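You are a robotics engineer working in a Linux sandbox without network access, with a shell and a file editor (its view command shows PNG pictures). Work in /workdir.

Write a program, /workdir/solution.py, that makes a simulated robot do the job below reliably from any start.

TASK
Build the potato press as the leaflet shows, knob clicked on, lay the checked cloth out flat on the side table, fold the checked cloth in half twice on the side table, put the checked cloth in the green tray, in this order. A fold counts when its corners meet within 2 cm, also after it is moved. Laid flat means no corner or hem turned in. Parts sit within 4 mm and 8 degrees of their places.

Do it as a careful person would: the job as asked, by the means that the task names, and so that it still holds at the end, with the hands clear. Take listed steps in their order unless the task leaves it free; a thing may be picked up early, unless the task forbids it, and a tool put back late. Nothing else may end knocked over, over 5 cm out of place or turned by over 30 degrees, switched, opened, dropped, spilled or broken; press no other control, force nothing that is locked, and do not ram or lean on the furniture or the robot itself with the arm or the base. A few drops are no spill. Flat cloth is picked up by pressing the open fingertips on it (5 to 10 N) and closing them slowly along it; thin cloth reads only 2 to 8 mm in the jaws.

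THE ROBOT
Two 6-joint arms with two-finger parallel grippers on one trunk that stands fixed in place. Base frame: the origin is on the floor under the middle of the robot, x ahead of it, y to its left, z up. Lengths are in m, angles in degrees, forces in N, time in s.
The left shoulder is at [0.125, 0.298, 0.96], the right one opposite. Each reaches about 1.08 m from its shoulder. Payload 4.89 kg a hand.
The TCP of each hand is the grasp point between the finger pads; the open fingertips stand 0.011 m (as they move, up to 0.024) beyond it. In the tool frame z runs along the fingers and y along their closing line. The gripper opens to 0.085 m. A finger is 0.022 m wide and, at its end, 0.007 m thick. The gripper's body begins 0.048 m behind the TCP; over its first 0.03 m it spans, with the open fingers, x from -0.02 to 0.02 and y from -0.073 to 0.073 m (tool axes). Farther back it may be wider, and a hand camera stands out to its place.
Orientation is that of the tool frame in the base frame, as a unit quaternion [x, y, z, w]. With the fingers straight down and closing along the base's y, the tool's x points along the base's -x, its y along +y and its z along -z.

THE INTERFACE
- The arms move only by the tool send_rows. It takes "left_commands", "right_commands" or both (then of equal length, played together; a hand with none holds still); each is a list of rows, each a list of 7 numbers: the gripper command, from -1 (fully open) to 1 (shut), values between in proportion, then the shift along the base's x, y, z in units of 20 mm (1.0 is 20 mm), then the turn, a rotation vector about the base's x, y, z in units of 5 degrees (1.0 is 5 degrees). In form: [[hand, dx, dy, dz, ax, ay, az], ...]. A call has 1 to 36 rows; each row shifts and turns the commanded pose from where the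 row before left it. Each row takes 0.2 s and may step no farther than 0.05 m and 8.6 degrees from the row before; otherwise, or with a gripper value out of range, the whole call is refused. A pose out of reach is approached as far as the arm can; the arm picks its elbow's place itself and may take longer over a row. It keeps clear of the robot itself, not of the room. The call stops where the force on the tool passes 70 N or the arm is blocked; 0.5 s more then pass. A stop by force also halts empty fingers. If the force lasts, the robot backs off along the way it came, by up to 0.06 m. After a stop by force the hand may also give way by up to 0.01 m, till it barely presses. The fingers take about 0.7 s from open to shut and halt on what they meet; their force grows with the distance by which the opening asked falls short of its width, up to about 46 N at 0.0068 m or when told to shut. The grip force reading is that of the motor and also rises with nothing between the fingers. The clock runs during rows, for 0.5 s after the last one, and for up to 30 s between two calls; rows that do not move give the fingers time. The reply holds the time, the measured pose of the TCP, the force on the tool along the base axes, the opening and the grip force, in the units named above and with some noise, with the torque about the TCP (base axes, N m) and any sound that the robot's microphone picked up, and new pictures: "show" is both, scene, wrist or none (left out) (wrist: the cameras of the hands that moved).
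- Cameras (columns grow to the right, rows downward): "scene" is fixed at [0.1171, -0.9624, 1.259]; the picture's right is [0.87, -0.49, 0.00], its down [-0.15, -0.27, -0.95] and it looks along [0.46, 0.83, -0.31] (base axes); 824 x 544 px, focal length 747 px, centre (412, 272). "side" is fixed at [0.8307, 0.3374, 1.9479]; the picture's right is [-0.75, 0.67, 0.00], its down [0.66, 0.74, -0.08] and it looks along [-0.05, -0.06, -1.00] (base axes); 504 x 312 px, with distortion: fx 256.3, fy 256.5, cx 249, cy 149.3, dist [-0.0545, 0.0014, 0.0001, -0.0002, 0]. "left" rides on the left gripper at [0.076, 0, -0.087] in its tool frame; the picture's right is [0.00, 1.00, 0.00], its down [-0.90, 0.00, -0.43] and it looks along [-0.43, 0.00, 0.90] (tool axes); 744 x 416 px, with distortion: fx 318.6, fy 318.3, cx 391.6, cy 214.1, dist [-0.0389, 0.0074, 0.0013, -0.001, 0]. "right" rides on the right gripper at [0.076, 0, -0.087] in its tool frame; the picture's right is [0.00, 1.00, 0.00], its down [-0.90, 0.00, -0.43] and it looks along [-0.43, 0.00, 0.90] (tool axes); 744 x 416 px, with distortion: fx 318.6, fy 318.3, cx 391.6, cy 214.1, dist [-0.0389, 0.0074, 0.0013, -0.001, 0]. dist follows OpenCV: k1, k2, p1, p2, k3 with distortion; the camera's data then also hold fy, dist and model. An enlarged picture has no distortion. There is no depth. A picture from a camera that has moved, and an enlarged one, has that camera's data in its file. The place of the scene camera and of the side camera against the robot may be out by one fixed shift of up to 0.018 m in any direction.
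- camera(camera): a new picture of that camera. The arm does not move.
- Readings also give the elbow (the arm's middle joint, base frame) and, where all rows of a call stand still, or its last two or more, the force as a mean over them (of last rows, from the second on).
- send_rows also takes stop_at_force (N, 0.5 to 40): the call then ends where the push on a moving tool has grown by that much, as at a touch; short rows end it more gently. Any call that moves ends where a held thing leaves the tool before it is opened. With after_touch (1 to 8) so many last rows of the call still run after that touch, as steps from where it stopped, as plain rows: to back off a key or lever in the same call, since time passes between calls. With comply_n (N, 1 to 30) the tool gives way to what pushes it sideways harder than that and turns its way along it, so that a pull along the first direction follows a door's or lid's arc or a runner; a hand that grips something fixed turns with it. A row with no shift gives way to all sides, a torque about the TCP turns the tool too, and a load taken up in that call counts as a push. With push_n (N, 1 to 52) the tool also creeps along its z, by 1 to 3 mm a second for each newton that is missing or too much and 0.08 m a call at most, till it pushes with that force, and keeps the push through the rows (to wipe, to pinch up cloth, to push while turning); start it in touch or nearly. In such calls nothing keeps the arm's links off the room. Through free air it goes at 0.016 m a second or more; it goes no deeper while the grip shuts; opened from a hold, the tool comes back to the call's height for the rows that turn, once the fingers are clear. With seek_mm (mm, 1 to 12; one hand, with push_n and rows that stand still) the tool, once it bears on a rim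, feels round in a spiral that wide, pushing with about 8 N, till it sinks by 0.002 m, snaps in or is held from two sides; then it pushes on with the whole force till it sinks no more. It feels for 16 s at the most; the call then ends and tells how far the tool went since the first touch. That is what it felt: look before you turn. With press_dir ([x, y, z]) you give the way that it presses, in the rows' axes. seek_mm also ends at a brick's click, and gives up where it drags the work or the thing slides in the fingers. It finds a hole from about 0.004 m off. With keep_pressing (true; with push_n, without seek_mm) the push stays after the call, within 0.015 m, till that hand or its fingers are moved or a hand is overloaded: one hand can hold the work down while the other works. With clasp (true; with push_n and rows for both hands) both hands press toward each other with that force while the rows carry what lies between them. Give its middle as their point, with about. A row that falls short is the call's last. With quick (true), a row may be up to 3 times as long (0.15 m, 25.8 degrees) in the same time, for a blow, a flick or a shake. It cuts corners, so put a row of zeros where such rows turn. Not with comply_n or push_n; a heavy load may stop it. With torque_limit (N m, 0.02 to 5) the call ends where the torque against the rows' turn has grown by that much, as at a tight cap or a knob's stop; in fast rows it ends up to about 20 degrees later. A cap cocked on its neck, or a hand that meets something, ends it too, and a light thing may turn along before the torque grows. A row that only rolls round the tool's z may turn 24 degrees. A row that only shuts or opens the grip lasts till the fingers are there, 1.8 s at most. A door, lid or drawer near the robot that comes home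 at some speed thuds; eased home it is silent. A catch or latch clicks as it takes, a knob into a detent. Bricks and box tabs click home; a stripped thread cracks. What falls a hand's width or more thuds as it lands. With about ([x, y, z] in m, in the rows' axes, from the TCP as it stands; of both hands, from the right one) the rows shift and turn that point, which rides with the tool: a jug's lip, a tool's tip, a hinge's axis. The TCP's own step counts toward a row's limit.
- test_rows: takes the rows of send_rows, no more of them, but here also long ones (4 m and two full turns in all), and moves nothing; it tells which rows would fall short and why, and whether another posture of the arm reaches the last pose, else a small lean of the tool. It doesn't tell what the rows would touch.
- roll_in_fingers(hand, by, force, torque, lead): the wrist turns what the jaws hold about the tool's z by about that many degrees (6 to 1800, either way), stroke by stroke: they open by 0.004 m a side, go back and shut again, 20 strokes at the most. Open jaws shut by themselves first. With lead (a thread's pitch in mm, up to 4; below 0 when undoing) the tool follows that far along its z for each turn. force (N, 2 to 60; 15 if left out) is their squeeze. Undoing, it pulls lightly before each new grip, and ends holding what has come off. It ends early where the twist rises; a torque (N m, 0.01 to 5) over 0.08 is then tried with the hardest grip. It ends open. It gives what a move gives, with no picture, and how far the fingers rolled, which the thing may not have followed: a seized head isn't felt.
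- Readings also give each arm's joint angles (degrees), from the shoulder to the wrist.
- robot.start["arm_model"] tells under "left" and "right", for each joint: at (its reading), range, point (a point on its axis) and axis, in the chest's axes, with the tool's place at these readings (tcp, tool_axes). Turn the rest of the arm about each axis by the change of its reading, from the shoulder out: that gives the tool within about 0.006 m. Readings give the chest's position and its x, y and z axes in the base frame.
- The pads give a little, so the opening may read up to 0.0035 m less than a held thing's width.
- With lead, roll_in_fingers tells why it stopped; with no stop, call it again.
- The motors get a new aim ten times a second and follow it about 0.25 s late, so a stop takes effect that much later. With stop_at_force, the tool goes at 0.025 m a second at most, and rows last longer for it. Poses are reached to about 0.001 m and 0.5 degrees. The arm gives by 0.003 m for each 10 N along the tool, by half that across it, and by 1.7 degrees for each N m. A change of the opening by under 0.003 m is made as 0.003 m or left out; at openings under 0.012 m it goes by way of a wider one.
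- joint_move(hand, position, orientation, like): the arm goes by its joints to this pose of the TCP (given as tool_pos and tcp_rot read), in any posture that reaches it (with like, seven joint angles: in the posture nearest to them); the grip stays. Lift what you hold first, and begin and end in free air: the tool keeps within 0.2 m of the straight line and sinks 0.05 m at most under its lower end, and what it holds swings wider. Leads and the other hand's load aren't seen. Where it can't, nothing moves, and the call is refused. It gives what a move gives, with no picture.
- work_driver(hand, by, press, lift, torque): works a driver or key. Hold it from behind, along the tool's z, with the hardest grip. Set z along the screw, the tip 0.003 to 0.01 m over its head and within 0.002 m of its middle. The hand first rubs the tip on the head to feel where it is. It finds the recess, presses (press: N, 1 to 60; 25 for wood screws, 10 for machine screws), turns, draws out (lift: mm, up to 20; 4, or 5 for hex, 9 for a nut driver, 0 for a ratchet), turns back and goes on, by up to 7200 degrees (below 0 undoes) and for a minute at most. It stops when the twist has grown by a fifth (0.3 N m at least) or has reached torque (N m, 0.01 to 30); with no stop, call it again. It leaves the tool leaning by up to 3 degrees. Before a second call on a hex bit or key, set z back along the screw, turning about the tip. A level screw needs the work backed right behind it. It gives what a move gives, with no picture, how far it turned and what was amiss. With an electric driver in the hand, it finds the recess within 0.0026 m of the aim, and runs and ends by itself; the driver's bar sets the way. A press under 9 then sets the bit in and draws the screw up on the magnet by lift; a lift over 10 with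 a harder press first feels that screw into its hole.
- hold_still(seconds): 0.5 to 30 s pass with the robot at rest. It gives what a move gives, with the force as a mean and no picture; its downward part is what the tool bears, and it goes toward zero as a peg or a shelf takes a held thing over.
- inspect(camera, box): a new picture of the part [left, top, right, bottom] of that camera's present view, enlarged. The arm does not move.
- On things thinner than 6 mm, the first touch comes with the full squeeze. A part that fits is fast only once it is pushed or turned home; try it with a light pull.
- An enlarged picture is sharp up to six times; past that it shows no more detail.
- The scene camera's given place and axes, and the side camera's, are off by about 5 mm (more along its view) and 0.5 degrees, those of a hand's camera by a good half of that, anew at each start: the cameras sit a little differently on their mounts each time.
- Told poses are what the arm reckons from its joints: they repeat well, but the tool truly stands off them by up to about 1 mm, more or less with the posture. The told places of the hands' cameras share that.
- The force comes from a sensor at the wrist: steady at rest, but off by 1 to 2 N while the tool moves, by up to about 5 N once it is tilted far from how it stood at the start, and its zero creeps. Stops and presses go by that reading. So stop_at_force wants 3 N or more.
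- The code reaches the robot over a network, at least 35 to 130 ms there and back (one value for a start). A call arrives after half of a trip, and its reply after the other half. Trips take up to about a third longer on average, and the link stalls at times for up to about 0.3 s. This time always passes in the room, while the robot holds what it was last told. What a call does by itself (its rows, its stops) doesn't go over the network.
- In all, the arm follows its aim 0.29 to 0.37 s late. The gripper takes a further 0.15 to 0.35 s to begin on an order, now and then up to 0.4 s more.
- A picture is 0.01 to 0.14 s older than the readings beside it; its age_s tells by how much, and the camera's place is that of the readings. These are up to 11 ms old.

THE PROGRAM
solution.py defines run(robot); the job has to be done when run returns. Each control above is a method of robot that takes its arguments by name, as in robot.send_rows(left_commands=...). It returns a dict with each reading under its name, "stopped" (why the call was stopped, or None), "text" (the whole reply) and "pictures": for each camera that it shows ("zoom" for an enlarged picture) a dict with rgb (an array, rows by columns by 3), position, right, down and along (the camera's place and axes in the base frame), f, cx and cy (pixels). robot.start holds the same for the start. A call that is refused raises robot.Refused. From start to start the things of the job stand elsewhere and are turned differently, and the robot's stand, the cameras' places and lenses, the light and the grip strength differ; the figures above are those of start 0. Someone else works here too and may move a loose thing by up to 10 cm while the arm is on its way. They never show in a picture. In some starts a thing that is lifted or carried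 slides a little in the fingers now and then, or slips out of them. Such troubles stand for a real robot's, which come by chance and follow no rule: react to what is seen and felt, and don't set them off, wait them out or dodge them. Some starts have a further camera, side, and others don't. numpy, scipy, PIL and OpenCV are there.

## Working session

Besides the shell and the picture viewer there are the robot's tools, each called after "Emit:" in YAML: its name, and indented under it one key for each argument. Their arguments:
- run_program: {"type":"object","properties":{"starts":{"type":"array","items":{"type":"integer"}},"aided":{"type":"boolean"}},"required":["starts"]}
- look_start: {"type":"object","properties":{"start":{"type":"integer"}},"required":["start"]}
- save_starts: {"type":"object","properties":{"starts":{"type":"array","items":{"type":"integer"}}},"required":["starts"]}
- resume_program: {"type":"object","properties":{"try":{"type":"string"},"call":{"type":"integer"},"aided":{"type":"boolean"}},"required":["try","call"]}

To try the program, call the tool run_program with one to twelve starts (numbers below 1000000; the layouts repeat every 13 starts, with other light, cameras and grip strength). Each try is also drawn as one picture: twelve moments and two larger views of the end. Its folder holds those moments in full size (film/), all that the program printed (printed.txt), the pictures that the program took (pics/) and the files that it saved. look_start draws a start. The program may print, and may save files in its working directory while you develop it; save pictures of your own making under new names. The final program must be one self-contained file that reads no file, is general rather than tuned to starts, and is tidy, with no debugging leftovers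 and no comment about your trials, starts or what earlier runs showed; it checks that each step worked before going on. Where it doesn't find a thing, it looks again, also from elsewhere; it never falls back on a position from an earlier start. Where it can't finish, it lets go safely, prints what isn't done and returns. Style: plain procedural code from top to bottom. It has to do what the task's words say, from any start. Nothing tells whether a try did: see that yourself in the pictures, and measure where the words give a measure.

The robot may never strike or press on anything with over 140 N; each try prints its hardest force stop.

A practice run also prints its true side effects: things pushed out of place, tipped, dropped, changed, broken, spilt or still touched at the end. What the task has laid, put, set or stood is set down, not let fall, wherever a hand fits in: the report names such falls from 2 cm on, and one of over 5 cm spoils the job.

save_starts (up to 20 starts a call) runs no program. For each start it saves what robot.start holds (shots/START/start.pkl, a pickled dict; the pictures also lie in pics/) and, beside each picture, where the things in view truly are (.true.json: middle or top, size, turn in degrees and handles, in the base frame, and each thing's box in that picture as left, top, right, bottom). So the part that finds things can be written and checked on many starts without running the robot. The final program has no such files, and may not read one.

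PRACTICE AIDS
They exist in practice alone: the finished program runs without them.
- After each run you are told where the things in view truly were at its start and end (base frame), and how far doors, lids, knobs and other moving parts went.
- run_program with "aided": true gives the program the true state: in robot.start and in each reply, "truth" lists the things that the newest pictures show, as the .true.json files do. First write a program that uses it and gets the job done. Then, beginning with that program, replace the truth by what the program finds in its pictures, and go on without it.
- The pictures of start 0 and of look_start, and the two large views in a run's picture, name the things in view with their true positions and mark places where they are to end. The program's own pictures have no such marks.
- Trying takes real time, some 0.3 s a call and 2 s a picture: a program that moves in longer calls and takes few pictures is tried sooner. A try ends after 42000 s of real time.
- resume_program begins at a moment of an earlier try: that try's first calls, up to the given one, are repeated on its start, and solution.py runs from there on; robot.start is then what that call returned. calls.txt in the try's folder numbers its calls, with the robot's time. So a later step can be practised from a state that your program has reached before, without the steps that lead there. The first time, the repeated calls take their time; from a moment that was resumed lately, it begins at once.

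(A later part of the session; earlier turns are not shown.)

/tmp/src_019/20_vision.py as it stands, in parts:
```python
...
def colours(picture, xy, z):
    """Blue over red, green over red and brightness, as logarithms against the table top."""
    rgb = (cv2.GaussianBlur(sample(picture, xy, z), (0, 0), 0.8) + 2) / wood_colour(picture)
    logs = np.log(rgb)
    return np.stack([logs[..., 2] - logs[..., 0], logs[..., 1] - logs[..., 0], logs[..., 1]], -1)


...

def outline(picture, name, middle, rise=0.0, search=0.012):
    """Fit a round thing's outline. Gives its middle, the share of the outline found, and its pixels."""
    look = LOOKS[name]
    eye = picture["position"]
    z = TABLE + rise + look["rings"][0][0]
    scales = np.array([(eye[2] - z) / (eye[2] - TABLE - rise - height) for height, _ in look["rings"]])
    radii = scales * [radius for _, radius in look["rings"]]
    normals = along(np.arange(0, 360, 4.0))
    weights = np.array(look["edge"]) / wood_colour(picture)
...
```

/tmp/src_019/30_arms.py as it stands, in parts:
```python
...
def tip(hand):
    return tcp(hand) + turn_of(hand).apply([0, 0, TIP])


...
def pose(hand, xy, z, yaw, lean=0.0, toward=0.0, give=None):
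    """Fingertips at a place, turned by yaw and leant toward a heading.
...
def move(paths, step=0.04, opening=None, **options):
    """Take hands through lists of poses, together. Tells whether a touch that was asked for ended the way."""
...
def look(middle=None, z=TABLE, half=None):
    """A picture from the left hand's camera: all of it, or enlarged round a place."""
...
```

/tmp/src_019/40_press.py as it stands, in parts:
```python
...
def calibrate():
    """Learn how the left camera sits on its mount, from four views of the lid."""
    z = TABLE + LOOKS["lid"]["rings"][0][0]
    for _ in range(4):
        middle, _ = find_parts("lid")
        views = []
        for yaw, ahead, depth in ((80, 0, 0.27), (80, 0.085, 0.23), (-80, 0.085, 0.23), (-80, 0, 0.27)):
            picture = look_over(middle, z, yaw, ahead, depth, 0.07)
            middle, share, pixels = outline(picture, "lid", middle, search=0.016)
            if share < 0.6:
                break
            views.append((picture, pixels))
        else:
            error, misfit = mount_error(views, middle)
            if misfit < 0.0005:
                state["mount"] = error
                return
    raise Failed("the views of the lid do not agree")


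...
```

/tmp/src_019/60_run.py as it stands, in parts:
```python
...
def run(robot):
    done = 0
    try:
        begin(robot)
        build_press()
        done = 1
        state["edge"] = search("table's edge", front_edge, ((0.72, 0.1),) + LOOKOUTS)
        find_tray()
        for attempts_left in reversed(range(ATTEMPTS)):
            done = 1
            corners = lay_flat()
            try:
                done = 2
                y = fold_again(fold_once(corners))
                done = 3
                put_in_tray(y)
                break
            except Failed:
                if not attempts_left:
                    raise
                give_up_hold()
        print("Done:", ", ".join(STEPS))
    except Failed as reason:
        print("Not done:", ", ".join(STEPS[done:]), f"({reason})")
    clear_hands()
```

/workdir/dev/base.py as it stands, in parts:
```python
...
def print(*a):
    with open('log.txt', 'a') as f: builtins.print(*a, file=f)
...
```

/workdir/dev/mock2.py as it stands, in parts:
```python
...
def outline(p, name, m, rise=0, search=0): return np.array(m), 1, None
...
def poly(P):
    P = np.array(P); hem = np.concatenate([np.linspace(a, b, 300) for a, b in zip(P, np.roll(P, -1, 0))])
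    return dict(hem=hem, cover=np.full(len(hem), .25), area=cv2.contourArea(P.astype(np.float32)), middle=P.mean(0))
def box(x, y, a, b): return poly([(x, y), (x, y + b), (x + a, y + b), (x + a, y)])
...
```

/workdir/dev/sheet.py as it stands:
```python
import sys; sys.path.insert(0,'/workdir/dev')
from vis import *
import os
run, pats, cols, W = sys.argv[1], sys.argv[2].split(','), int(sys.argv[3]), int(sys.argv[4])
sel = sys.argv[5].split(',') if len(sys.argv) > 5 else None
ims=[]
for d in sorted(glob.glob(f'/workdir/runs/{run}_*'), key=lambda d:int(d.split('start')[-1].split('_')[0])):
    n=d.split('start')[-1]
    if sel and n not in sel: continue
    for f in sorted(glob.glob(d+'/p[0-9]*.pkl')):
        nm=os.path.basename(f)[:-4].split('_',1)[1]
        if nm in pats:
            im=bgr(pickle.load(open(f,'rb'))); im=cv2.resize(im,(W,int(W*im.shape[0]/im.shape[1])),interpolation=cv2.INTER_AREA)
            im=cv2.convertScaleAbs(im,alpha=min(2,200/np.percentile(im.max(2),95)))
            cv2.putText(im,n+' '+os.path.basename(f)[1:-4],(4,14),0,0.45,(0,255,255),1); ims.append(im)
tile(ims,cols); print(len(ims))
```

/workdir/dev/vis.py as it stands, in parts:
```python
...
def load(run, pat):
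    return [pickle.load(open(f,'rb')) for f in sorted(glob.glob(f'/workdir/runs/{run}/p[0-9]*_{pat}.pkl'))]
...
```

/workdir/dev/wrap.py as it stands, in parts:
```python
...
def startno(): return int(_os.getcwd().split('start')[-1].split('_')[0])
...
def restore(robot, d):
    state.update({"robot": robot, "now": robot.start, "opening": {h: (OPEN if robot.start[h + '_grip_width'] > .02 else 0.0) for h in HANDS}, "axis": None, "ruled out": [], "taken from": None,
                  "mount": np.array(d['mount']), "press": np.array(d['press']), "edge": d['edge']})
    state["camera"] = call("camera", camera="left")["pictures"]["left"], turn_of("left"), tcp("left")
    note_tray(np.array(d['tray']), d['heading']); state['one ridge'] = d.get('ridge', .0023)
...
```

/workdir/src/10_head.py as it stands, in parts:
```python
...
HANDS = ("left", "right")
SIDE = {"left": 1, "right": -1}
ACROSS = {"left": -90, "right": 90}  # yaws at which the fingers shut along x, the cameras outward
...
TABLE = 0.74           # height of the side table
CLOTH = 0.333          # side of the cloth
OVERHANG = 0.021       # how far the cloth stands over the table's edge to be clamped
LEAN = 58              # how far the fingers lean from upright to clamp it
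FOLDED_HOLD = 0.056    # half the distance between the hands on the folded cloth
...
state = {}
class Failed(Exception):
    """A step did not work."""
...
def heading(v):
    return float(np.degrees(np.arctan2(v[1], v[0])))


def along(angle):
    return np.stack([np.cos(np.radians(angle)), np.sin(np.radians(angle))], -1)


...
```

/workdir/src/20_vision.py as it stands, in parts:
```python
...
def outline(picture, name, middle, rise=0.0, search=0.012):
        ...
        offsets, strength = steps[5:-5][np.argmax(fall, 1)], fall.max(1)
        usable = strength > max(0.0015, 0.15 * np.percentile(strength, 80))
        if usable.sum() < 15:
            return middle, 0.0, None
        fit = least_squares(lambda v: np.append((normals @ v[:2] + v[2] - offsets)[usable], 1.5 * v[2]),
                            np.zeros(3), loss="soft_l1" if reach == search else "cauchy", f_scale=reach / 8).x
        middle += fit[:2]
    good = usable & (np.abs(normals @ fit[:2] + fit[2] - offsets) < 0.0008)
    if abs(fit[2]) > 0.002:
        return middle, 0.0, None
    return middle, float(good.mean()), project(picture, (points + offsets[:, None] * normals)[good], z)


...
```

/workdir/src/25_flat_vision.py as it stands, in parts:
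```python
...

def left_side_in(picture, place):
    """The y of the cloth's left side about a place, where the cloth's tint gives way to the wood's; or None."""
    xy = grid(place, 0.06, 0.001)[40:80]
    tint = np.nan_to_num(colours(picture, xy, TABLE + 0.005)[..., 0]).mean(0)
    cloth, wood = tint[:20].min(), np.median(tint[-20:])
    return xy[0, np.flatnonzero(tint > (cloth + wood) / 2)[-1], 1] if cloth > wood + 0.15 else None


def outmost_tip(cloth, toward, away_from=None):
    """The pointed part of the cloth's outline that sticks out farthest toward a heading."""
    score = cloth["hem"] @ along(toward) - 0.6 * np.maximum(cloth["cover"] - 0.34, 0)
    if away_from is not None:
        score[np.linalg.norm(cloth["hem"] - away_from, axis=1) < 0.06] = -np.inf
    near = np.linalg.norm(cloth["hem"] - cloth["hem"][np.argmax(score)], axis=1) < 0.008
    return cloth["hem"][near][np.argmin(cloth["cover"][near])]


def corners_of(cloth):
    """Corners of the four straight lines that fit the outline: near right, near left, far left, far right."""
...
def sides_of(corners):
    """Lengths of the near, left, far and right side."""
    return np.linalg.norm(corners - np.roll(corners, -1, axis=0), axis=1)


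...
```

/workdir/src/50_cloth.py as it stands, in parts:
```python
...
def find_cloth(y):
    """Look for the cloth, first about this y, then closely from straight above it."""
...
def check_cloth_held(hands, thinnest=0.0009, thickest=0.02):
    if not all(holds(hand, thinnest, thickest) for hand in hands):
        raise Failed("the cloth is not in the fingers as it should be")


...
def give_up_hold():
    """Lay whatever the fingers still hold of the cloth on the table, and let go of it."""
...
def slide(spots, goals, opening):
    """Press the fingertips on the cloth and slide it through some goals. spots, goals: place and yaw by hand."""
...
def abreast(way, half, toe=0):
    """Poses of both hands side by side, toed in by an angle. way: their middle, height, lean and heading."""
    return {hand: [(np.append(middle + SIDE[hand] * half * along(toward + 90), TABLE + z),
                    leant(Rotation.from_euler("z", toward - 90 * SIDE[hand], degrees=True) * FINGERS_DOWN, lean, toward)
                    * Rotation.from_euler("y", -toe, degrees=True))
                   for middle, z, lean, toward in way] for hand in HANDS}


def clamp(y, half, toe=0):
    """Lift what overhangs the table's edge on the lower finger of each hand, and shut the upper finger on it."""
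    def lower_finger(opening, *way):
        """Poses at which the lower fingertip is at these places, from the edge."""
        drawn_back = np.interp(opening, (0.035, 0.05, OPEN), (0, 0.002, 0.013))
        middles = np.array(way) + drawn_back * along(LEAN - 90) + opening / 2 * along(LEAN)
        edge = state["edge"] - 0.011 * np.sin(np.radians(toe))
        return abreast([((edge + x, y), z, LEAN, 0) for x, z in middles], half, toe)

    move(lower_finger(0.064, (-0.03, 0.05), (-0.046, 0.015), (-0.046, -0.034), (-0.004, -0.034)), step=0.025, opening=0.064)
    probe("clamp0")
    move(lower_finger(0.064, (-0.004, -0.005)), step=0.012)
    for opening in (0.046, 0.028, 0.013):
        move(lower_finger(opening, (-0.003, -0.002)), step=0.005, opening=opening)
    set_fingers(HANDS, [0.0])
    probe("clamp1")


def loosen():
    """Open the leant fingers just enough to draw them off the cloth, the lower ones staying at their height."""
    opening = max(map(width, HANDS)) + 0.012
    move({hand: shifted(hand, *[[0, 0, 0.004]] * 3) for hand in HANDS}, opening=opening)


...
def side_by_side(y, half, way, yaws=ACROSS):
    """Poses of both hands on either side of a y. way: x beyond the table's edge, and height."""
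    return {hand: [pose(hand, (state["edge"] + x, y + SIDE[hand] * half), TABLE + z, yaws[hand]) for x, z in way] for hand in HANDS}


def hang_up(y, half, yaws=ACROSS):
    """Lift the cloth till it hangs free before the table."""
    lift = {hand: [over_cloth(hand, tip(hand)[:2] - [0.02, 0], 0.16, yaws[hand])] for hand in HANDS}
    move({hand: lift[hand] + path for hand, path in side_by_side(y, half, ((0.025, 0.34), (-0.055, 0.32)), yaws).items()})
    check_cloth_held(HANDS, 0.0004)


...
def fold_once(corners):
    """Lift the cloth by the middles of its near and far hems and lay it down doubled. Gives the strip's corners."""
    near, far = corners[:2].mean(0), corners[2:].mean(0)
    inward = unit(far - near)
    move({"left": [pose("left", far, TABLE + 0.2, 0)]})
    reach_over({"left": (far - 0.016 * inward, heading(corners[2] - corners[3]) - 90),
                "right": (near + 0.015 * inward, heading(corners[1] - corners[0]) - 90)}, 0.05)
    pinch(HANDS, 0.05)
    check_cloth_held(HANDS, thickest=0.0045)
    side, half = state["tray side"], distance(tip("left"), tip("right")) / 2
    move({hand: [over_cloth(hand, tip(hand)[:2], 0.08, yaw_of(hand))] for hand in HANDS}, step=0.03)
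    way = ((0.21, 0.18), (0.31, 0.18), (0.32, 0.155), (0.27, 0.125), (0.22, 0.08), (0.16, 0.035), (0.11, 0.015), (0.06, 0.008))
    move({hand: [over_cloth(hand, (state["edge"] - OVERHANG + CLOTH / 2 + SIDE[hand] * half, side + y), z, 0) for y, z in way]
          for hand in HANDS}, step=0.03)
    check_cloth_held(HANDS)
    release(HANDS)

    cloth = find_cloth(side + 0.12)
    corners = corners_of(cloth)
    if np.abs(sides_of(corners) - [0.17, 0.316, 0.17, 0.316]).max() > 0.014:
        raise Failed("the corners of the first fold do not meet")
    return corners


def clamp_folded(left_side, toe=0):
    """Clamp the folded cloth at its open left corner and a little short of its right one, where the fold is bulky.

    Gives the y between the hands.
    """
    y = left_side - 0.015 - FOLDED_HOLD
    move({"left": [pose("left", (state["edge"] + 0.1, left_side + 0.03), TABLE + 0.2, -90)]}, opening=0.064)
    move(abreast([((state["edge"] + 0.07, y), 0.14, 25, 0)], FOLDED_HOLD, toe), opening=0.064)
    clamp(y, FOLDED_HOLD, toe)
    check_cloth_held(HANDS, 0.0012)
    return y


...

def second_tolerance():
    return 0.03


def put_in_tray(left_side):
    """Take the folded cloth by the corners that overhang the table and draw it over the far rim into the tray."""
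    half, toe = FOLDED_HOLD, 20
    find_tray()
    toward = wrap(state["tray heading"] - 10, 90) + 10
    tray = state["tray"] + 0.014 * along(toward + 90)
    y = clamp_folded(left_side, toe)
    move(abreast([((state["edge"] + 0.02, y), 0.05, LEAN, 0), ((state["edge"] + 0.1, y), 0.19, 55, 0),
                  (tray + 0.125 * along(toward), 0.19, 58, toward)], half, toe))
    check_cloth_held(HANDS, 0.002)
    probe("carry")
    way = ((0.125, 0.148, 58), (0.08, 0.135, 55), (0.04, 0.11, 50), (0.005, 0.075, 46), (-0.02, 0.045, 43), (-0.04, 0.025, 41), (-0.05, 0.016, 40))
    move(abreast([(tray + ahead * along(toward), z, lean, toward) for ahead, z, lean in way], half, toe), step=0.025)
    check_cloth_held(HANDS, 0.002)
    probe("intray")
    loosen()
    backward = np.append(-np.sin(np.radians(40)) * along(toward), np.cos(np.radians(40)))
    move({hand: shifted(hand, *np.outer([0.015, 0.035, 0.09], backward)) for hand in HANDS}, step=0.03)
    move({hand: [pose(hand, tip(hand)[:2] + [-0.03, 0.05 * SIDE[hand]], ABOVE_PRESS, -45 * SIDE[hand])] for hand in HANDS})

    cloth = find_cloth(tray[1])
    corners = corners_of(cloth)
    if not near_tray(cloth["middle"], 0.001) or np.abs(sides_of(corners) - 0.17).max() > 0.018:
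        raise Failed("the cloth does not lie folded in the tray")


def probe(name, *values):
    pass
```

View /workdir/m.png

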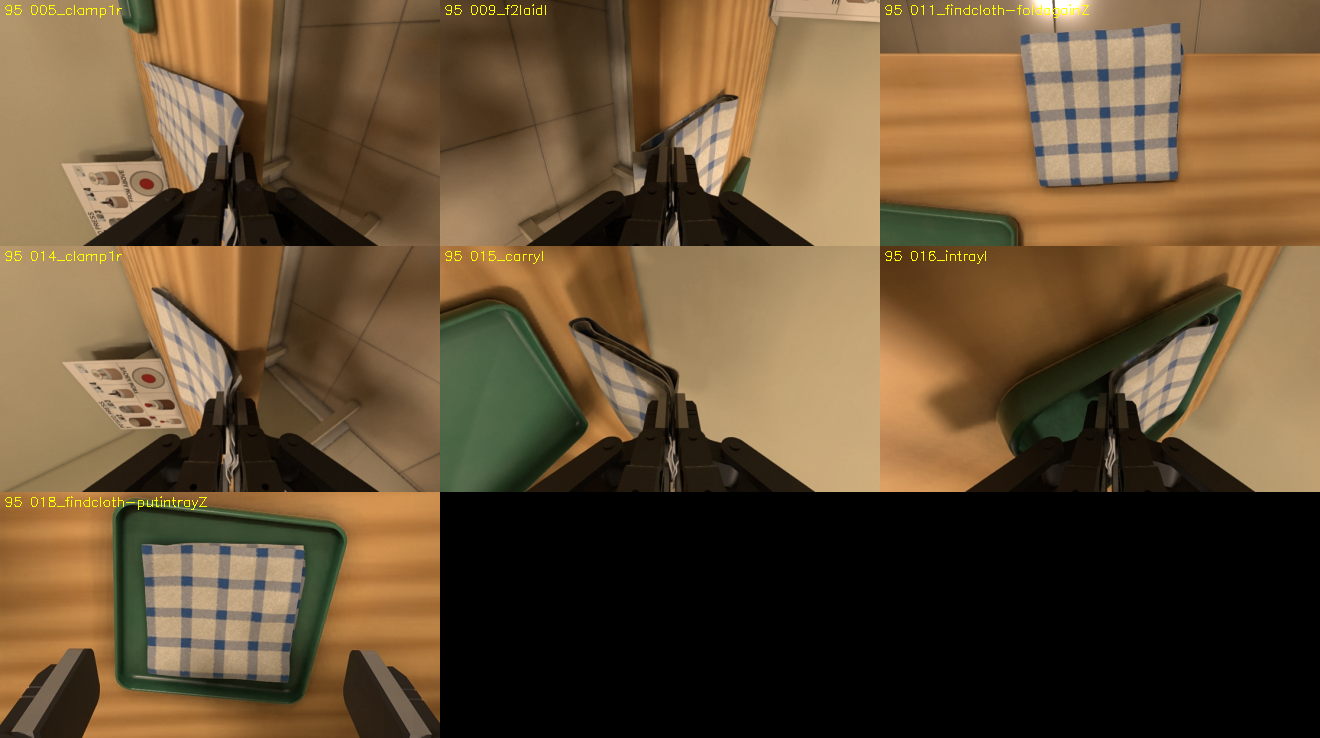

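```bash
cd /workdir; cp -r src /tmp/src_026; python - <<'EOF'
p='/workdir/src/25_flat_vision.py'
s=open(p).read()
old=s[s.index('def left_side_in('):s.index('def outmost_tip(')]
new='''def hem_from(picture, place, toward):
    """The point, from a place on the cloth toward a heading, where its tint gives way to the wood's."""
    line = place + np.arange(-0.02, 0.09, 0.001)[:, None] * along(toward)
    band = line[:, None] + np.arange(-0.02, 0.02, 0.001)[:, None] * along(toward + 90)
    tint = colours(picture, band, TABLE + 0.005)[..., 0].mean(1)
    beyond = np.flatnonzero(tint < tint[:30].min() - 0.2)
    if not len(beyond):
        raise Failed("the cloth's hem is not where it should be")
    return line[beyond[0]]


'''
s=s.replace(old,new)
open(p,'w').write(s)

p='/workdir/src/50_cloth.py'
s=open(p).read()
s=s.replace('(state["edge"] - OVERHANG + CLOTH / 2 + SIDE[hand] * half, side + y)','(state["edge"] + 0.015 + CLOTH / 2 + SIDE[hand] * half, side + y)')
s=s.replace('[0.17, 0.316, 0.17, 0.316]).max() > 0.014','[0.17, 0.337, 0.17, 0.337]).max() > 0.014')
old=s[s.index('def clamp_folded('):s.index('def second_tolerance(')]
new='''def clamp_folded(corners, toe=0):
    """Slide the folded cloth a little over the table's edge and clamp it there. Gives the y between the hands.

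    The left hand takes the open corner; the right one keeps a little short of the fold, which is bulky.
    """
    edge, near, half = state["edge"], corners[:2].mean(0), FOLDED_HOLD
    move({"left": [pose("left", near + [0.08, half + 0.03], TABLE + 0.2, -90)]})
    slide({hand: (near + [0.07, SIDE[hand] * half], ACROSS[hand]) for hand in HANDS},
          {hand: [((edge - OVERHANG + 0.07, near[1] + SIDE[hand] * half), ACROSS[hand])] for hand in HANDS}, 0.0)
    probe("slid")
    y = corners[1, 1] - 0.015 - half
    clamp(y, half, toe)
    check_cloth_held(HANDS, 0.0012)
    return y


def fold_again(corners):
    """Take the strip by its near end, draw it up over the edge and lay that end back on the other.

    Gives the corners of the folded cloth.
    """
    edge, half, y = state["edge"], FOLDED_HOLD, state["tray side"] + 0.14
    clamp_folded(corners)
    bite = (tip("left")[0] + tip("right")[0]) / 2 - edge + OVERHANG
    hang_up(y, half)
    probe("f2hang")
    end = sides_of(corners)[1::2].mean() - bite - 0.008
    move(side_by_side(y, half, ((-0.045, 0.11), (0.045, 0.06), (end - 0.06, 0.05), (end, 0.05))))
    probe("f2drawn")
    move(side_by_side(y, half, ((0.28, 0.09), (0.24, 0.12), (0.19, 0.13))), step=0.025)

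    picture, inside = look(), np.array([edge + 0.07, y + half - 0.04])
    lower_end = hem_from(picture, inside, 180)[0]
    aside = 1.15 * (hem_from(picture, inside, 90)[1] - y - half - 0.017)
    probe("f2top", lower_end, aside)
    back = np.array([lower_end + bite + 0.006, y + aside])
    toward = 1.5 * heading((CLOTH, -aside))
    way = ((0.08, 0.11, 30), (0.035, 0.07, 50), (0.008, 0.03, LEAN), (0.0, 0.012, LEAN))
    move(abreast([(back + x * along(toward), z, lean, toward) for x, z, lean in way], half), step=0.02)
    check_cloth_held(HANDS, 0.0012)
    probe("f2laid")
    loosen()
    move(abreast([(back - [0.028, 0], 0.025, LEAN, 0)], half + 0.012), step=0.01)
    move(abreast([(back - [0.028, 0], 0.06, 55, 0), (back + [0.05, 0], 0.17, 10, 0)], half + 0.03), step=0.03)

    corners = corners_of(find_cloth(y))
    if np.abs(sides_of(corners) - 0.172).max() > second_tolerance():
        raise Failed("the corners of the second fold do not meet")
    return corners


'''
s=s.replace(old,new)
s=s.replace('''def put_in_tray(left_side):
    """Take the folded cloth by the corners that overhang the table and draw it over the far rim into the tray."""''','''def put_in_tray(corners):
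    """Take the folded cloth by the side of its loose corners and draw it over the far rim into the tray."""''')
s=s.replace('y = clamp_folded(left_side, toe)','y = clamp_folded(corners, toe)')
open(p,'w').write(s)

p='/workdir/src/60_run.py'
s=open(p).read()
s=s.replace('''                y = fold_again(fold_once(corners))
                done = 3
                put_in_tray(y)''','''                corners = fold_again(fold_once(corners))
                done = 3
                put_in_tray(corners)''')
open(p,'w').write(s)
EOF
cat > dev/x_res.py <<'EOF'
SAVED = {
95: {'tray': [0.8882, -0.0595], 'heading': 83.3, 'press': [0.7825, 0.6432], 'mount': [-0.00065, 5e-05, -0.00165, 0.00578, -0.00029, -0.00473], 'edge': 0.5939},
}
PROBES = dict(f2top=(), slid=('left',), f2drawn=('left',), f2laid=('left',), clamp1=('left',), carry=('left',), intray=('left',))
def experiment(robot):
    restore(robot, SAVED[startno()])
    try:
        put_in_tray(fold_again(corners_of(find_cloth(state["tray side"] + 0.12))))
    except Failed as e:
        print(e); give_up_hold(); find_cloth(0.2)
EOF
cat dev/mock2.py; dev/build.sh dev dev/x_res.py
```

```text
"""dry run of the whole program: kinematics only, perception patched"""
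import sys, pickle, json, numpy as np, os, glob
sys.path.insert(0,'/workdir/dev')
from vis import start
import kin
exec(''.join(open(f).read() for f in sorted(glob.glob('/workdir/src/*.py'))))
def fz(hand, point, turn):
    fingers = turn.apply([0, 0, 1]); wrist = point - (0.242 + TIP) * fingers - ARM_BASE[hand]
    swing = heading(wrist) + SIDE[hand] * np.degrees(np.arcsin(0.134 / np.hypot(*wrist[:2])))
    e = wrist - 0.1 * unit(np.cross(fingers, np.append(along(swing + 90), 0))) + ARM_BASE[hand]
    return e[2] - TABLE if e[0] > 0.52 else 1
class Robot:
    class Refused(Exception): pass
    def __init__(s, n):
        s.start, s.T = start(n); s.r = dict(s.start, stopped=None, text='snap'); s.calls = 0; s.worst = {}; s.lim = {}; s.q = {h: kin.track(h, [(np.array(s.start[h + '_tool_pos']), Rotation.from_quat(s.start[h + '_tcp_rot']))], tip=0)[0][0] for h in HANDS}
    def send_rows(s, left_commands=None, right_commands=None, **kw):
        r = s.r = dict(s.r, stopped=None); s.calls += 1
        f = sys._getframe(1); who = []
        while f: who.append(f.f_code.co_name); f = f.f_back
        who = [w for w in who if w not in ('send', 'move', 'call', 'set_fingers') and w[0] != '<']
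        if left_commands and right_commands: assert len(left_commands) == len(right_commands)
        for h, rows in (('left', left_commands), ('right', right_commands)):
            if not rows: continue
            assert 1 <= len(rows) <= 36; json.dumps(rows)
            p = np.array(r[h + '_tool_pos']); R = Rotation.from_quat(r[h + '_tcp_rot'])
            for w in rows:
                assert -1 <= w[0] <= 1 and np.linalg.norm(w[1:4]) * .02 <= .05 + 1e-9 and np.linalg.norm(w[4:]) * 5 <= 8.6, w
                p = p + np.array(w[1:4]) * .02; R = Rotation.from_rotvec(np.array(w[4:]) * 5, degrees=True) * R
                sl = spare_reach(h, p + R.apply([0, 0, TIP]), R); lean = np.degrees(np.arccos(min(1, -R.apply([0, 0, 1])[2])))
                q, e = kin.ik(h, p, R.as_matrix(), s.q[h]); s.q[h] = q; mg, j = kin.margin(h, q)
                if mg < 4 or e > 0.002: s.lim[(who[0], h[0], j)] = min(s.lim.get((who[0], h[0], j), (99, 0)), (round(mg), round(1000 * e)))
                k = (who[0], h[0]); o = s.worst.get(k, (1, 0, 1, 1)); s.worst[k] = (min(o[0], sl), max(o[1], lean), min(o[2], 0.816 - sl), min(o[3], fz(h, p + R.apply([0, 0, TIP]), R)))
            if who[0] == 'put_on' and 'stop_at_force' in kw and (s.__dict__.update(tg=not s.__dict__.get('tg', False)) or not s.tg): p[2] += 0.008; r['stopped'] = 'asked'
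            r[h + '_tool_pos'] = p.tolist(); r[h + '_tcp_rot'] = R.as_quat().tolist()
            held = PARTS[s.part]['width'] if 'build_press' in who else 0.005 if 'fold_again' in who else 0.0024
            r[h + '_grip_width'] = max(held, (1 - rows[-1][0]) * .0425)
        r['clock'] += 0.5 + 0.2 * len(left_commands or right_commands)
        return r
    def camera(s, camera): return dict(s.r, pictures={camera: s.start['pictures'][camera]})
    def inspect(s, camera, box):
        assert box[0] < box[2] and box[1] < box[3], box; json.dumps(box)
        return dict(s.r, pictures={'zoom': s.start['pictures'][camera]})
NM=dict(beaker='press beaker',sieve='press sieve',plunger='press plunger',lid='guide lid',knob='press knob')
def spot(p, name, rise=0, near=None, avoid=()):
    if rise == 0 and name in PARTS and sys._getframe(1).f_locals.get('name') == name: R.part = name
    return np.array(R.T[NM.get(name, 'press beaker') if rise == 0 else 'press beaker']['centre'][:2]), 1
def outline(p, name, m, rise=0, search=0): return np.array(m), 1, None
def mount_error(v, m): return np.zeros(6), 0
def front_edge(p): return 0.594
def tray_in(p): t = R.T['cloth tray']; return np.array(t['top'][:2]), t['yaw']
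def poly(P):
    P = np.array(P); hem = np.concatenate([np.linspace(a, b, 300) for a, b in zip(P, np.roll(P, -1, 0))])
    return dict(hem=hem, cover=np.full(len(hem), .25), area=cv2.contourArea(P.astype(np.float32)), middle=P.mean(0))
def box(x, y, a, b): return poly([(x, y), (x, y + b), (x + a, y + b), (x + a, y)])
def cloth_in(p, z=0):
    f = sys._getframe(1); who = []
    while f: who.append(f.f_code.co_name); f = f.f_back
    s = state['tray side']
    if 'fold_once' in who: return box(0.594, s + 0.04, 0.316, 0.17)
    if 'fold_again' in who: return box(0.594, s + 0.04, 0.146, 0.17)
    if 'put_in_tray' in who: return box(*(state['tray'] - 0.085), 0.17, 0.17)
    if 'corner_height' in who: return box(0.617, s + 0.022, 0.333, 0.333)
    R.looks += 1
    if R.looks <= 2:
        C = np.array(R.T['checked cloth']['own_corners'])[:, :2]
        if distance(C[0], C[3]) < 0.18: C[3] += 0.11 * along(70)
        return poly(C)
    if R.looks == 3: return box(0.65, s + 0.05, 0.333, 0.3)
    if R.looks in (4, 5): return box(0.65, s + 0.03, 0.3, 0.333)
    if R.looks == 6: return poly([(0.7, s + 0.05), (0.62, s + 0.37), (0.85, s + 0.37), (0.9, s + 0.1)])
    return box(0.617, s + 0.022, 0.333, 0.333)
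for n in (map(int, sys.argv[1:]) if sys.argv[1:] else range(13)):
    R = Robot(n); R.looks = 0; R.part = 'lid'; state.clear(); run(R)
    print(n, 'calls', R.calls, 't %.0f' % R.r['clock'], 'side %.3f' % state['tray side'], ' '.join('%s.%s:%d/%d/z%d' % (k[0], k[1], v[0] * 1000, v[1], v[3] * 1000) for k, v in R.worst.items() if v[0] < 0.002 or v[3] < 0.13), R.lim)
1239 solution.py
```

```bash
cd /workdir; python - <<'EOF'
p='dev/mock2.py'
s=open(p).read()
s=s.replace("box(0.594, s + 0.04, 0.316, 0.17)","box(0.61, s + 0.04, 0.337, 0.17)").replace("box(0.594, s + 0.04, 0.146, 0.17)","box(0.612, s + 0.04, 0.172, 0.17)")
s=s.replace("def poly(P):","def hem_from(p, place, toward): return place + 0.05 * along(toward)\ndef poly(P):")
open(p,'w').write(s)
EOF
timeout 500 python dev/mock2.py 2 4 7 11 12 2>&1 | cut -c1-700
```

```text
Done: build the press, lay the cloth flat, fold it twice, put it in the tray
2 calls 197 t 345 side -0.026  {}
Done: build the press, lay the cloth flat, fold it twice, put it in the tray
4 calls 197 t 348 side 0.063  {}
Done: build the press, lay the cloth flat, fold it twice, put it in the tray
7 calls 197 t 348 side 0.063  {}
Done: build the press, lay the cloth flat, fold it twice, put it in the tray
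11 calls 197 t 351 side 0.046  {}
Done: build the press, lay the cloth flat, fold it twice, put it in the tray
12 calls 188 t 319 side 0.030  {}
```

Emit:
resume_program:
  try: "018_start95"
  call: 216
  aided: true

```text
start 95: the program ran to its end; ended at 519 s after 64 calls; force stops 0; side effects: none; picture: runs/027_start95/film.png
truly, at the start (base frame, m): press beaker middle [0.765, 0.409, 0.777], turned 36.0 degrees; press sieve middle [0.895, 0.638, 0.775], turned -49.0 degrees; press plunger middle [0.773, 0.607, 0.789], turned 89.0 degrees; guide lid middle [0.663, 0.624, 0.751], turned -162.0 degrees; press knob middle [0.652, 0.451, 0.755], turned 24.0 degrees; checked cloth middle [0.819, 0.182, 0.76], its own corners [[0.744, 0.226, 0.741], [0.78, 0.135, 0.741], [0.916, 0.113, 0.741], [0.9, 0.333, 0.741]], 31% lying open; side table top [0.895, 0.2, 0.74], turned -90.0 degrees; cloth tray top [0.889, -0.061, 0.744], turned -97.0 degrees; green tray middle [0.889, -0.061, 0.752], turned -97.0 degrees
truly, at the end (base frame, m): press beaker middle [0.783, 0.644, 0.777], turned 37.0 degrees; press sieve middle [0.782, 0.643, 0.805], turned -95.0 degrees; guide lid middle [0.783, 0.643, 0.845], turned 164.0 degrees; press knob middle [0.783, 0.644, 0.873], turned -11.0 degrees; checked cloth middle [0.894, -0.057, 0.749], its own corners [[0.819, 0.027, 0.751], [0.836, 0.023, 0.754], [0.822, 0.027, 0.764], [0.826, 0.024, 0.76]], 27% lying open; side table top [0.895, 0.2, 0.74], turned -90.0 degrees; cloth tray top [0.889, -0.061, 0.744], turned -97.0 degrees; green tray middle [0.889, -0.061, 0.752], turned -97.0 degrees
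```

```bash
cd /workdir; grep -E "CLOTH|VALUE|FAIL|sides_of|STOP|ODD" runs/027_start95/log.txt | cut -c1-200; cat runs/027_start95/printed.txt; python dev/sheet.py 027 slidl,foldagain-experiment,f2laidl,findcloth-foldagainZ,carryl,intrayl,findcloth-putintrayZ,clamp1l 3 440
```

```text
CLOTH findcloth-experimentZ 0.5 [[956,263,6],[952,271,4],[617,274,7],[622,271,5]]
CLOTH slid 0.49 [[912,264,6],[909,271,4],[573,273,-3],[579,270,-3]]
CLOTH clamp1 0.49 [[910,264,6],[907,271,3],[576,272,18],[582,269,13]]
OK sides_of [] [0.1722, 0.3412, 0.1681, 0.3413]
CLOTH f2drawn 0.46 [[608,255,1],[616,263,6],[906,270,70],[906,266,65]]
VALUE f2top [607,-8]
CLOTH f2top 0.31 [[608,255,1],[616,263,7],[785,272,151],[784,268,146]]
CLOTH f2laid 0.26 [[605,255,1],[615,264,3],[613,263,24],[619,259,20]]
CLOTH findcloth-foldagainZ 0.26 [[605,255,1],[615,264,4],[606,260,10],[612,258,8]]
OK sides_of [] [0.173, 0.1753, 0.1735, 0.1717]
CLOTH slid 0.26 [[577,255,-12],[581,262,-3],[570,260,6],[576,258,5]]
CLOTH clamp1 0.26 [[573,254,14],[590,250,4],[571,260,18],[577,257,13]]
CLOTH carry 0.08 [[1002,-1,198],[1018,-7,186],[1000,5,202],[1006,2,197]]
CLOTH intray 0.25 [[833,21,33],[846,15,16],[833,27,37],[837,23,30]]
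CLOTH findcloth-putintrayZ 0.27 [[819,27,11],[836,23,14],[822,27,24],[826,24,20]]
OK sides_of [] [0.1739, 0.1838, 0.1763, 0.1763]
10
```

View /workdir/m.png

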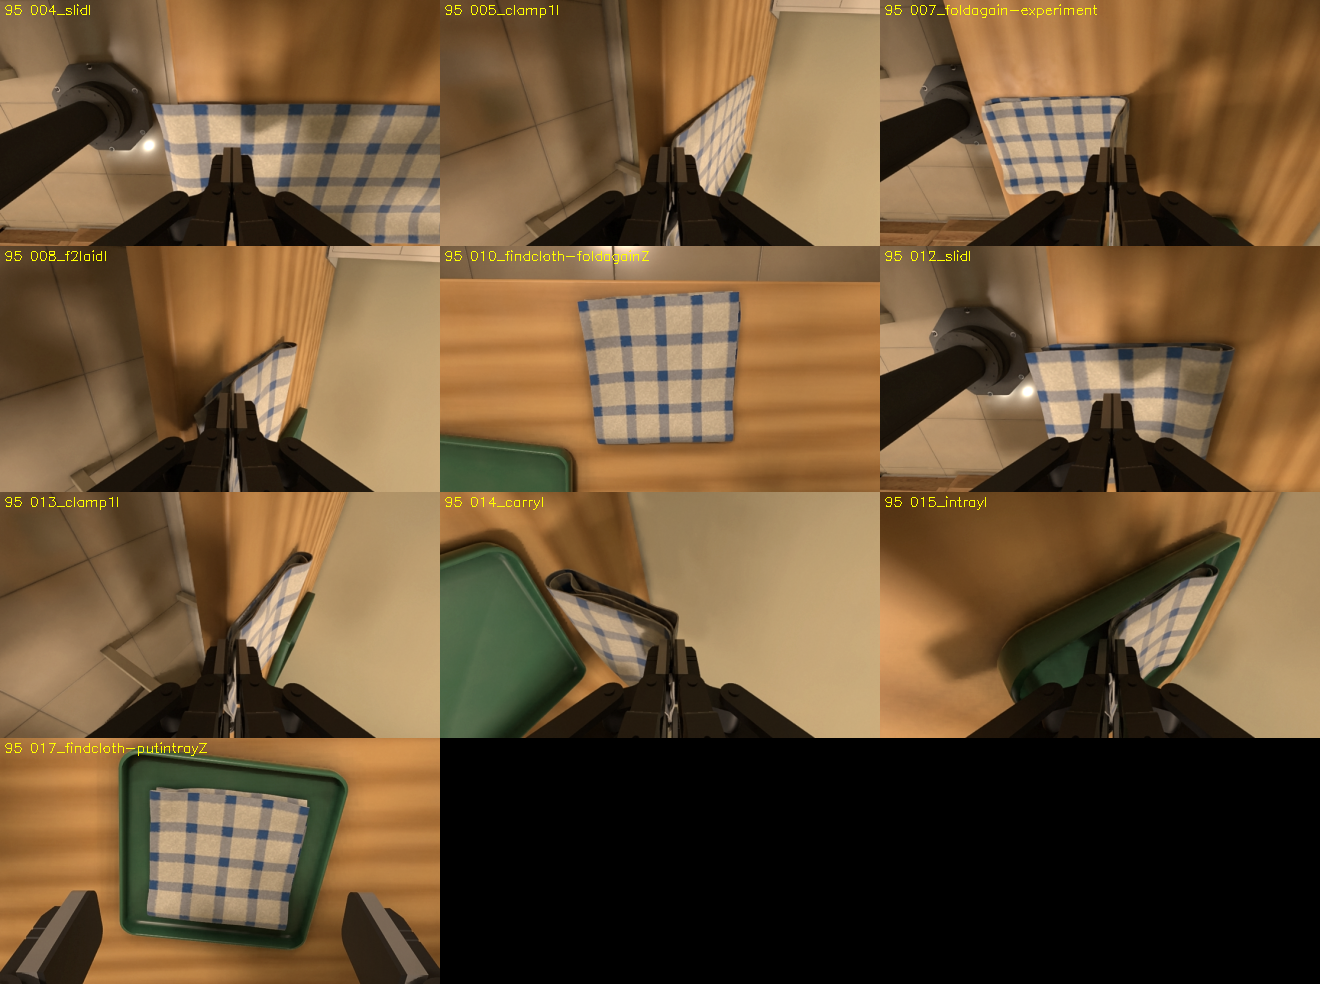

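```bash
cd /workdir; d=$(ls -d runs/*_start104|tail -1); echo $d; head -30 $d/log.txt | cut -c1-150; python dev/sheet.py ${d:5:3} calibrate-buildpressZ 4 300 104
```

```text
runs/019_start104
  pic 1 begin call 1
  2.2 #2 park/begin 7 r [550,-300,990] F[1,1,0] w85.2  
  4.3 #3 search/find_parts/calibrate 7 l [729,499,1131] F[0,0,0] w85.2  
  pic 2 findparts-calibrate call 4
OK spot ['lid'] ([0.7486, 0.4512], 0.91)
  7.4 #5 look_over/calibrate/build_press 11 l [761,526,907] F[0,-1,0] w85.2  
  pic 3 calibrate-buildpressZ call 6
OK outline ['lid'] ([0.7464, 0.4541], 0.9)
  8.8 #7 look_over/calibrate/build_press 3 l [745,446,869] F[0,0,0] w85.2  
  pic 4 calibrate-buildpressZ call 8
OK outline ['lid'] ([0.7476, 0.457], 0.0)
  9.8 #9 raise_hands/search/find_parts 1 l [745,446,905] F[0,0,0] w85.2  
  12.8 #10 search/find_parts/calibrate 11 l [729,499,1130] F[0,0,0] w85.2  
  pic 5 findparts-calibrate call 11
OK spot ['lid'] ([0.7481, 0.4535], 0.91)
  15.9 #12 look_over/calibrate/build_press 11 l [762,529,909] F[0,0,1] w85.2  
  pic 6 calibrate-buildpressZ call 13
OK outline ['lid'] ([0.7464, 0.4538], 0.83)
  17.3 #14 look_over/calibrate/build_press 3 l [744,445,868] F[0,0,0] w85.2  
  pic 7 calibrate-buildpressZ call 15
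OK outline ['lid'] ([0.7478, 0.4571], 0.0)
  18.3 #16 raise_hands/search/find_parts 1 l [744,445,905] F[0,0,0] w85.2  
  21.0 #17 search/find_parts/calibrate 10 l [730,500,1129] F[0,0,0] w85.2  
  pic 8 findparts-calibrate call 18
OK spot ['lid'] ([0.7485, 0.4519], 0.92)
  24.1 #19 look_over/calibrate/build_press 11 l [762,526,909] F[0,0,1] w85.2  
  pic 9 calibrate-buildpressZ call 20
OK outline ['lid'] ([0.7463, 0.454], 0.87)
  25.6 #21 look_over/calibrate/build_press 3 l [744,445,868] F[0,0,0] w85.2  
  pic 10 calibrate-buildpressZ call 22
8
```

View /workdir/m.png

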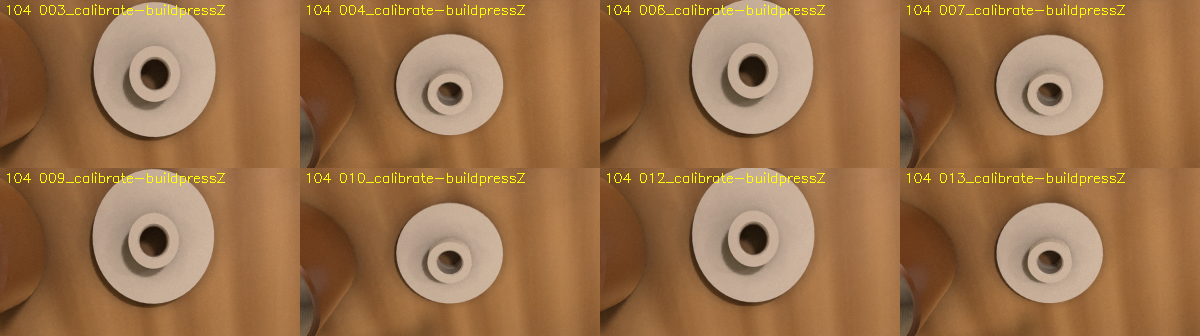

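```bash
cd /workdir; cat > /tmp/t.py <<'EOF'
import sys,pickle,glob
src=''.join(open(f).read() for f in sorted(glob.glob('/workdir/src/*.py')))
src=src.replace("    if abs(fit[2]) > 0.002:\n        return middle, 0.0, None","    global RAD; RAD=fit[2]")
exec(src)
for d in sorted(glob.glob('/workdir/runs/01[6-9]_start*')):
    out=[]
    for f in sorted(glob.glob(d+'/p*_calibrate-buildpressZ.pkl'))[:4]:
        p=pickle.load(open(f,'rb'))
        t=[t for t in p['truth'] or [] if t['name']=='guide lid']
        if not t: continue
        m,s,_=outline(p,'lid',t[0]['centre'][:2],search=0.016)
        out.append('%.2f r%+.1f'%(s,RAD*1000))
    print(d[-12:],out)
EOF
python /tmp/t.py | awk '{print}' | cut -c1-90; grep -h mount_error runs/01[6-9]*/log.txt | cut -c1-100 | tail -40
```

```text
s/016_start1 []
/016_start14 []
/016_start16 []
/016_start27 []
/016_start29 []
s/016_start3 []
/016_start40 []
/016_start42 []
/016_start53 []
/016_start55 []
/016_start66 []
/016_start68 []
/017_start78 ['1.00 r-1.2', '1.00 r-1.4', '1.00 r-1.4', '1.00 r-1.2']
/017_start80 ['1.00 r-0.4', '1.00 r-0.4', '1.00 r-0.4', '1.00 r-0.2']
/017_start81 ['1.00 r-0.6', '1.00 r-0.6', '1.00 r-0.6', '1.00 r-0.5']
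/017_start82 ['1.00 r-0.2', '1.00 r-0.4', '1.00 r-0.4', '1.00 r-0.3']
/017_start83 ['0.81 r+0.5', '1.00 r+0.7', '1.00 r+0.6', '0.83 r+0.5']
/017_start84 ['0.83 r+0.0', '1.00 r+0.2', '1.00 r-0.0', '0.83 r+0.1']
/017_start85 ['0.81 r+0.3', '1.00 r+0.4', '1.00 r+0.3', '0.86 r+0.3']
/017_start86 ['0.79 r+0.7', '1.00 r+0.9', '1.00 r+0.8', '0.81 r+0.8']
/017_start87 ['0.83 r-0.8', '1.00 r-0.9', '1.00 r-0.9', '1.00 r-0.8']
/017_start88 ['0.90 r+0.0', '1.00 r+0.2', '1.00 r+0.2', '0.86 r+0.0']
/017_start89 ['0.80 r+0.4', '1.00 r+0.6', '1.00 r+0.5', '0.83 r+0.5']
/017_start90 ['1.00 r+0.0', '1.00 r+0.0', '1.00 r+0.0', '0.88 r-0.0']
018_start100 ['0.77 r+0.7', '1.00 r+0.8', '1.00 r+0.8', '0.83 r+0.7']
018_start102 ['1.00 r+0.0', '1.00 r-0.0', '1.00 r-0.0', '0.86 r-0.0']
018_start103 ['1.00 r-0.2', '1.00 r+0.1', '1.00 r-0.0', '1.00 r-0.2']
/018_start91 ['0.83 r+0.0', '1.00 r+0.1', '1.00 r+0.2', '0.83 r-0.0']
/018_start92 ['0.86 r+0.2', '1.00 r+0.4', '1.00 r+0.3', '0.88 r+0.2']
/018_start93 ['1.00 r+0.5', '1.00 r+0.6', '1.00 r+0.7', '0.83 r+0.4']
/018_start94 ['0.74 r+0.2', '1.00 r+0.1', '1.00 r+0.0', '0.87 r+0.1']
/018_start95 ['0.83 r-0.2', '1.00 r+0.0', '1.00 r-0.0', '1.00 r-0.2']
/018_start96 ['0.86 r-0.3', '1.00 r-0.4', '1.00 r-0.4', '0.88 r-0.2']
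/018_start97 ['0.72 r-0.2', '1.00 r-0.2', '1.00 r-0.4', '0.88 r-0.2']
/018_start98 ['1.00 r-0.2', '1.00 r-0.2', '1.00 r-0.2', '1.00 r-0.2']
/018_start99 ['0.83 r+0.8', '1.00 r+0.8', '1.00 r+0.8', '0.79 r+0.7']
019_start104 ['0.90 r+1.6', '1.00 r+2.1', '0.83 r+1.6', '1.00 r+2.1']
019_start105 ['0.79 r+0.2', '1.00 r+0.3', '1.00 r+0.2', '0.83 r+0.3']
019_start106 ['0.77 r-0.0', '1.00 r-0.0', '1.00 r-0.1', '0.88 r-0.0']
019_start107 ['1.00 r-0.6', '1.00 r-0.6', '1.00 r-0.6', '0.88 r-0.6']
019_start108 ['0.81 r-0.4', '1.00 r-0.4', '1.00 r-0.4', '1.00 r-0.4']
019_start110 ['0.88 r-0.8', '1.00 r-0.8', '1.00 r-0.8', '1.00 r-0.7']
019_start111 ['0.72 r-0.2', '1.00 r-0.4', '1.00 r-0.4', '0.83 r-0.2']
019_start112 ['0.82 r+0.2', '1.00 r+0.2', '1.00 r+0.2', '0.83 r+0.2']
019_start113 ['0.77 r+0.6', '1.00 r+0.8', '1.00 r+0.8', '0.81 r+0.6']
019_start114 ['0.74 r-0.6', '1.00 r-0.6', '1.00 r-0.5', '0.90 r-0.6']
019_start115 ['0.74 r+1.3', '1.00 r+1.5', '1.00 r+1.6', '0.79 r+1.2']
019_start116 ['1.00 r-0.2', '1.00 r-0.3', '1.00 r-0.2', '1.00 r-0.3']
OK mount_error [] ([0.0016, -0.0005, -0.0093, 0.0028, 0.0019, -0.0003], 9e-05)
OK mount_error [] ([0.0015, -0.0002, -0.0043, 0.0021, 0.0013, 0.0006], 9e-05)
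OK mount_error [] ([0.0018, -0.001, -0.0053, 0.0025, 0.0015, 0.0028], 9e-05)
OK mount_error [] ([0.0019, 0.0014, -0.0021, -0.001, 0.0025, -0.008], 0.00012)
OK mount_error [] ([0.0025, 0.0017, 0.0046, -0.001, 0.0026, 0.0004], 0.0001)
OK mount_error [] ([0.0003, -0.0003, -0.0002, 0.0015, 0.0005, -0.0032], 0.00012)
OK mount_error [] ([0.0001, 0.001, 0.0015, 0.0018, 0.0005, 0.0018], 0.00014)
OK mount_error [] ([0.0002, 0.0014, 0.0036, 0.0001, 0.0006, -0.0036], 9e-05)
OK mount_error [] ([-0.0022, 0.0015, -0.0067, 0.0032, -0.0015, 0.0009], 0.00012)
OK mount_error [] ([-0.0004, -0.0012, -0.0002, 0.0035, -0.0003, 0.004], 0.0001)
OK mount_error [] ([-0.0001, 0.0002, 0.0016, 0.0013, -0.0001, -0.0011], 0.00013)
OK mount_error [] ([0.0009, -0.0011, -0.0009, 0.0018, 0.001, 0.0018], 7e-05)
OK mount_error [] ([-0.0002, 0.0006, 0.0042, -0.0013, -0.0001, -0.0042], 0.00011)
OK mount_error [] ([0.0024, -0.0019, -0.0015, 0.0012, 0.0022, 0.0033], 7e-05)
OK mount_error [] ([0.0019, 0.0005, -0.0038, 0.0087, 0.0015, 0.0031], 0.0001)
OK mount_error [] ([-0.0009, 0.002, 0.0003, 0.0033, -0.0003, 0.002], 0.00011)
OK mount_error [] ([-0.0007, 0.0015, 0.0016, 0.0027, -0.0003, 0.0026], 9e-05)
OK mount_error [] ([0.0023, -0.0018, 0.0021, 0.0031, 0.0037, 0.0008], 0.0001)
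OK mount_error [] ([-0.0018, 0.0021, 0.0014, -0.0029, -0.0012, 0.0023], 0.00013)
OK mount_error [] ([-0.0006, 0.0, -0.0017, 0.0058, -0.0003, -0.0047], 0.0001)
OK mount_error [] ([-0.0017, 0.0002, -0.0023, -0.0004, -0.0013, 0.005], 0.00012)
OK mount_error [] ([-0.0021, 0.0036, 0.0009, -0.0027, -0.0018, -0.0042], 0.00011)
OK mount_error [] ([0.0015, -0.0001, -0.0041, 0.0041, 0.002, -0.0076], 0.00011)
OK mount_error [] ([-0.0006, -0.0011, 0.0039, -0.0006, 0.0002, -0.004], 0.0001)
OK mount_error [] ([-0.0012, 0.0012, 0.0025, -0.0023, -0.0003, 0.0012], 0.0001)
OK mount_error [] ([-0.0006, 0.0017, -0.0007, 0.0006, -0.0001, -0.0049], 0.00012)
OK mount_error [] ([0.0028, 0.0006, -0.0044, 0.0036, 0.0028, 0.0063], 8e-05)
OK mount_error [] ([-0.001, 0.0021, -0.0022, 0.0017, -0.0011, -0.0004], 7e-05)
OK mount_error [] ([-0.0006, 0.0018, -0.0053, 0.0026, -0.0001, -0.0034], 0.00012)
OK mount_error [] ([-0.0032, 0.0037, -0.0006, -0.0046, -0.0026, 0.0003], 7e-05)
OK mount_error [] ([0.0004, 0.0004, 0.0016, -0.0015, 0.0006, -0.0027], 8e-05)
OK mount_error [] ([0.0004, 0.0014, 0.005, 0.0001, 0.001, -0.0088], 9e-05)
OK mount_error [] ([-0.0029, 0.0039, -0.0024, 0.0011, -0.0027, -0.0002], 0.00011)
OK mount_error [] ([-0.0006, 0.0022, 0.0091, -0.0004, -0.0008, 0.004], 0.00013)
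OK mount_error [] ([0.001, 0.0009, -0.0017, 0.0027, 0.0014, 0.0046], 0.0001)
```

```bash
cd /workdir; python - <<'EOF'
p='/workdir/src/20_vision.py'
s=open(p).read()
s=s.replace("def outline(picture, name, middle, rise=0.0, search=0.012):","def outline(picture, name, middle, rise=0.0, search=0.012, size_error=0.002):").replace("    if abs(fit[2]) > 0.002:","    if abs(fit[2]) > size_error:")
open(p,'w').write(s)
p='/workdir/src/40_press.py'
s=open(p).read()
s=s.replace('outline(picture, "lid", middle, search=0.016)','outline(picture, "lid", middle, search=0.016, size_error=0.005)')
open(p,'w').write(s)
p='/workdir/src/50_cloth.py'
s=open(p).read()
s=s.replace('''    move(lower_finger(0.064, (-0.004, -0.005)), step=0.012)
''','''    move(lower_finger(0.064, (-0.004, -0.005)), step=0.012)
    probe("clampA")
''')
open(p,'w').write(s)
p='dev/mock2.py'
s=open(p).read()
s=s.replace("def outline(p, name, m, rise=0, search=0):","def outline(p, name, m, rise=0, search=0, size_error=0):")
open(p,'w').write(s)
EOF
cat > dev/x_half.py <<'EOF'
ROUNDS = 10
ATTEMPTS = 1
PROBES = dict(f2top=(), clamp0=('left',), clampA=('left',), clamp1=('left',), intray=('left',))
_pit = put_in_tray
def put_in_tray(c):
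    global OVERHANG
    if startno() % 2: OVERHANG = 0.027
    return _pit(c)
EOF
dev/build.sh dev dev/x_half.py; timeout 300 python dev/mock2.py 3 | cut -c1-300
```

```text
1238 solution.py
Done: build the press, lay the cloth flat, fold it twice, put it in the tray
3 calls 197 t 347 side -0.007  {}
```

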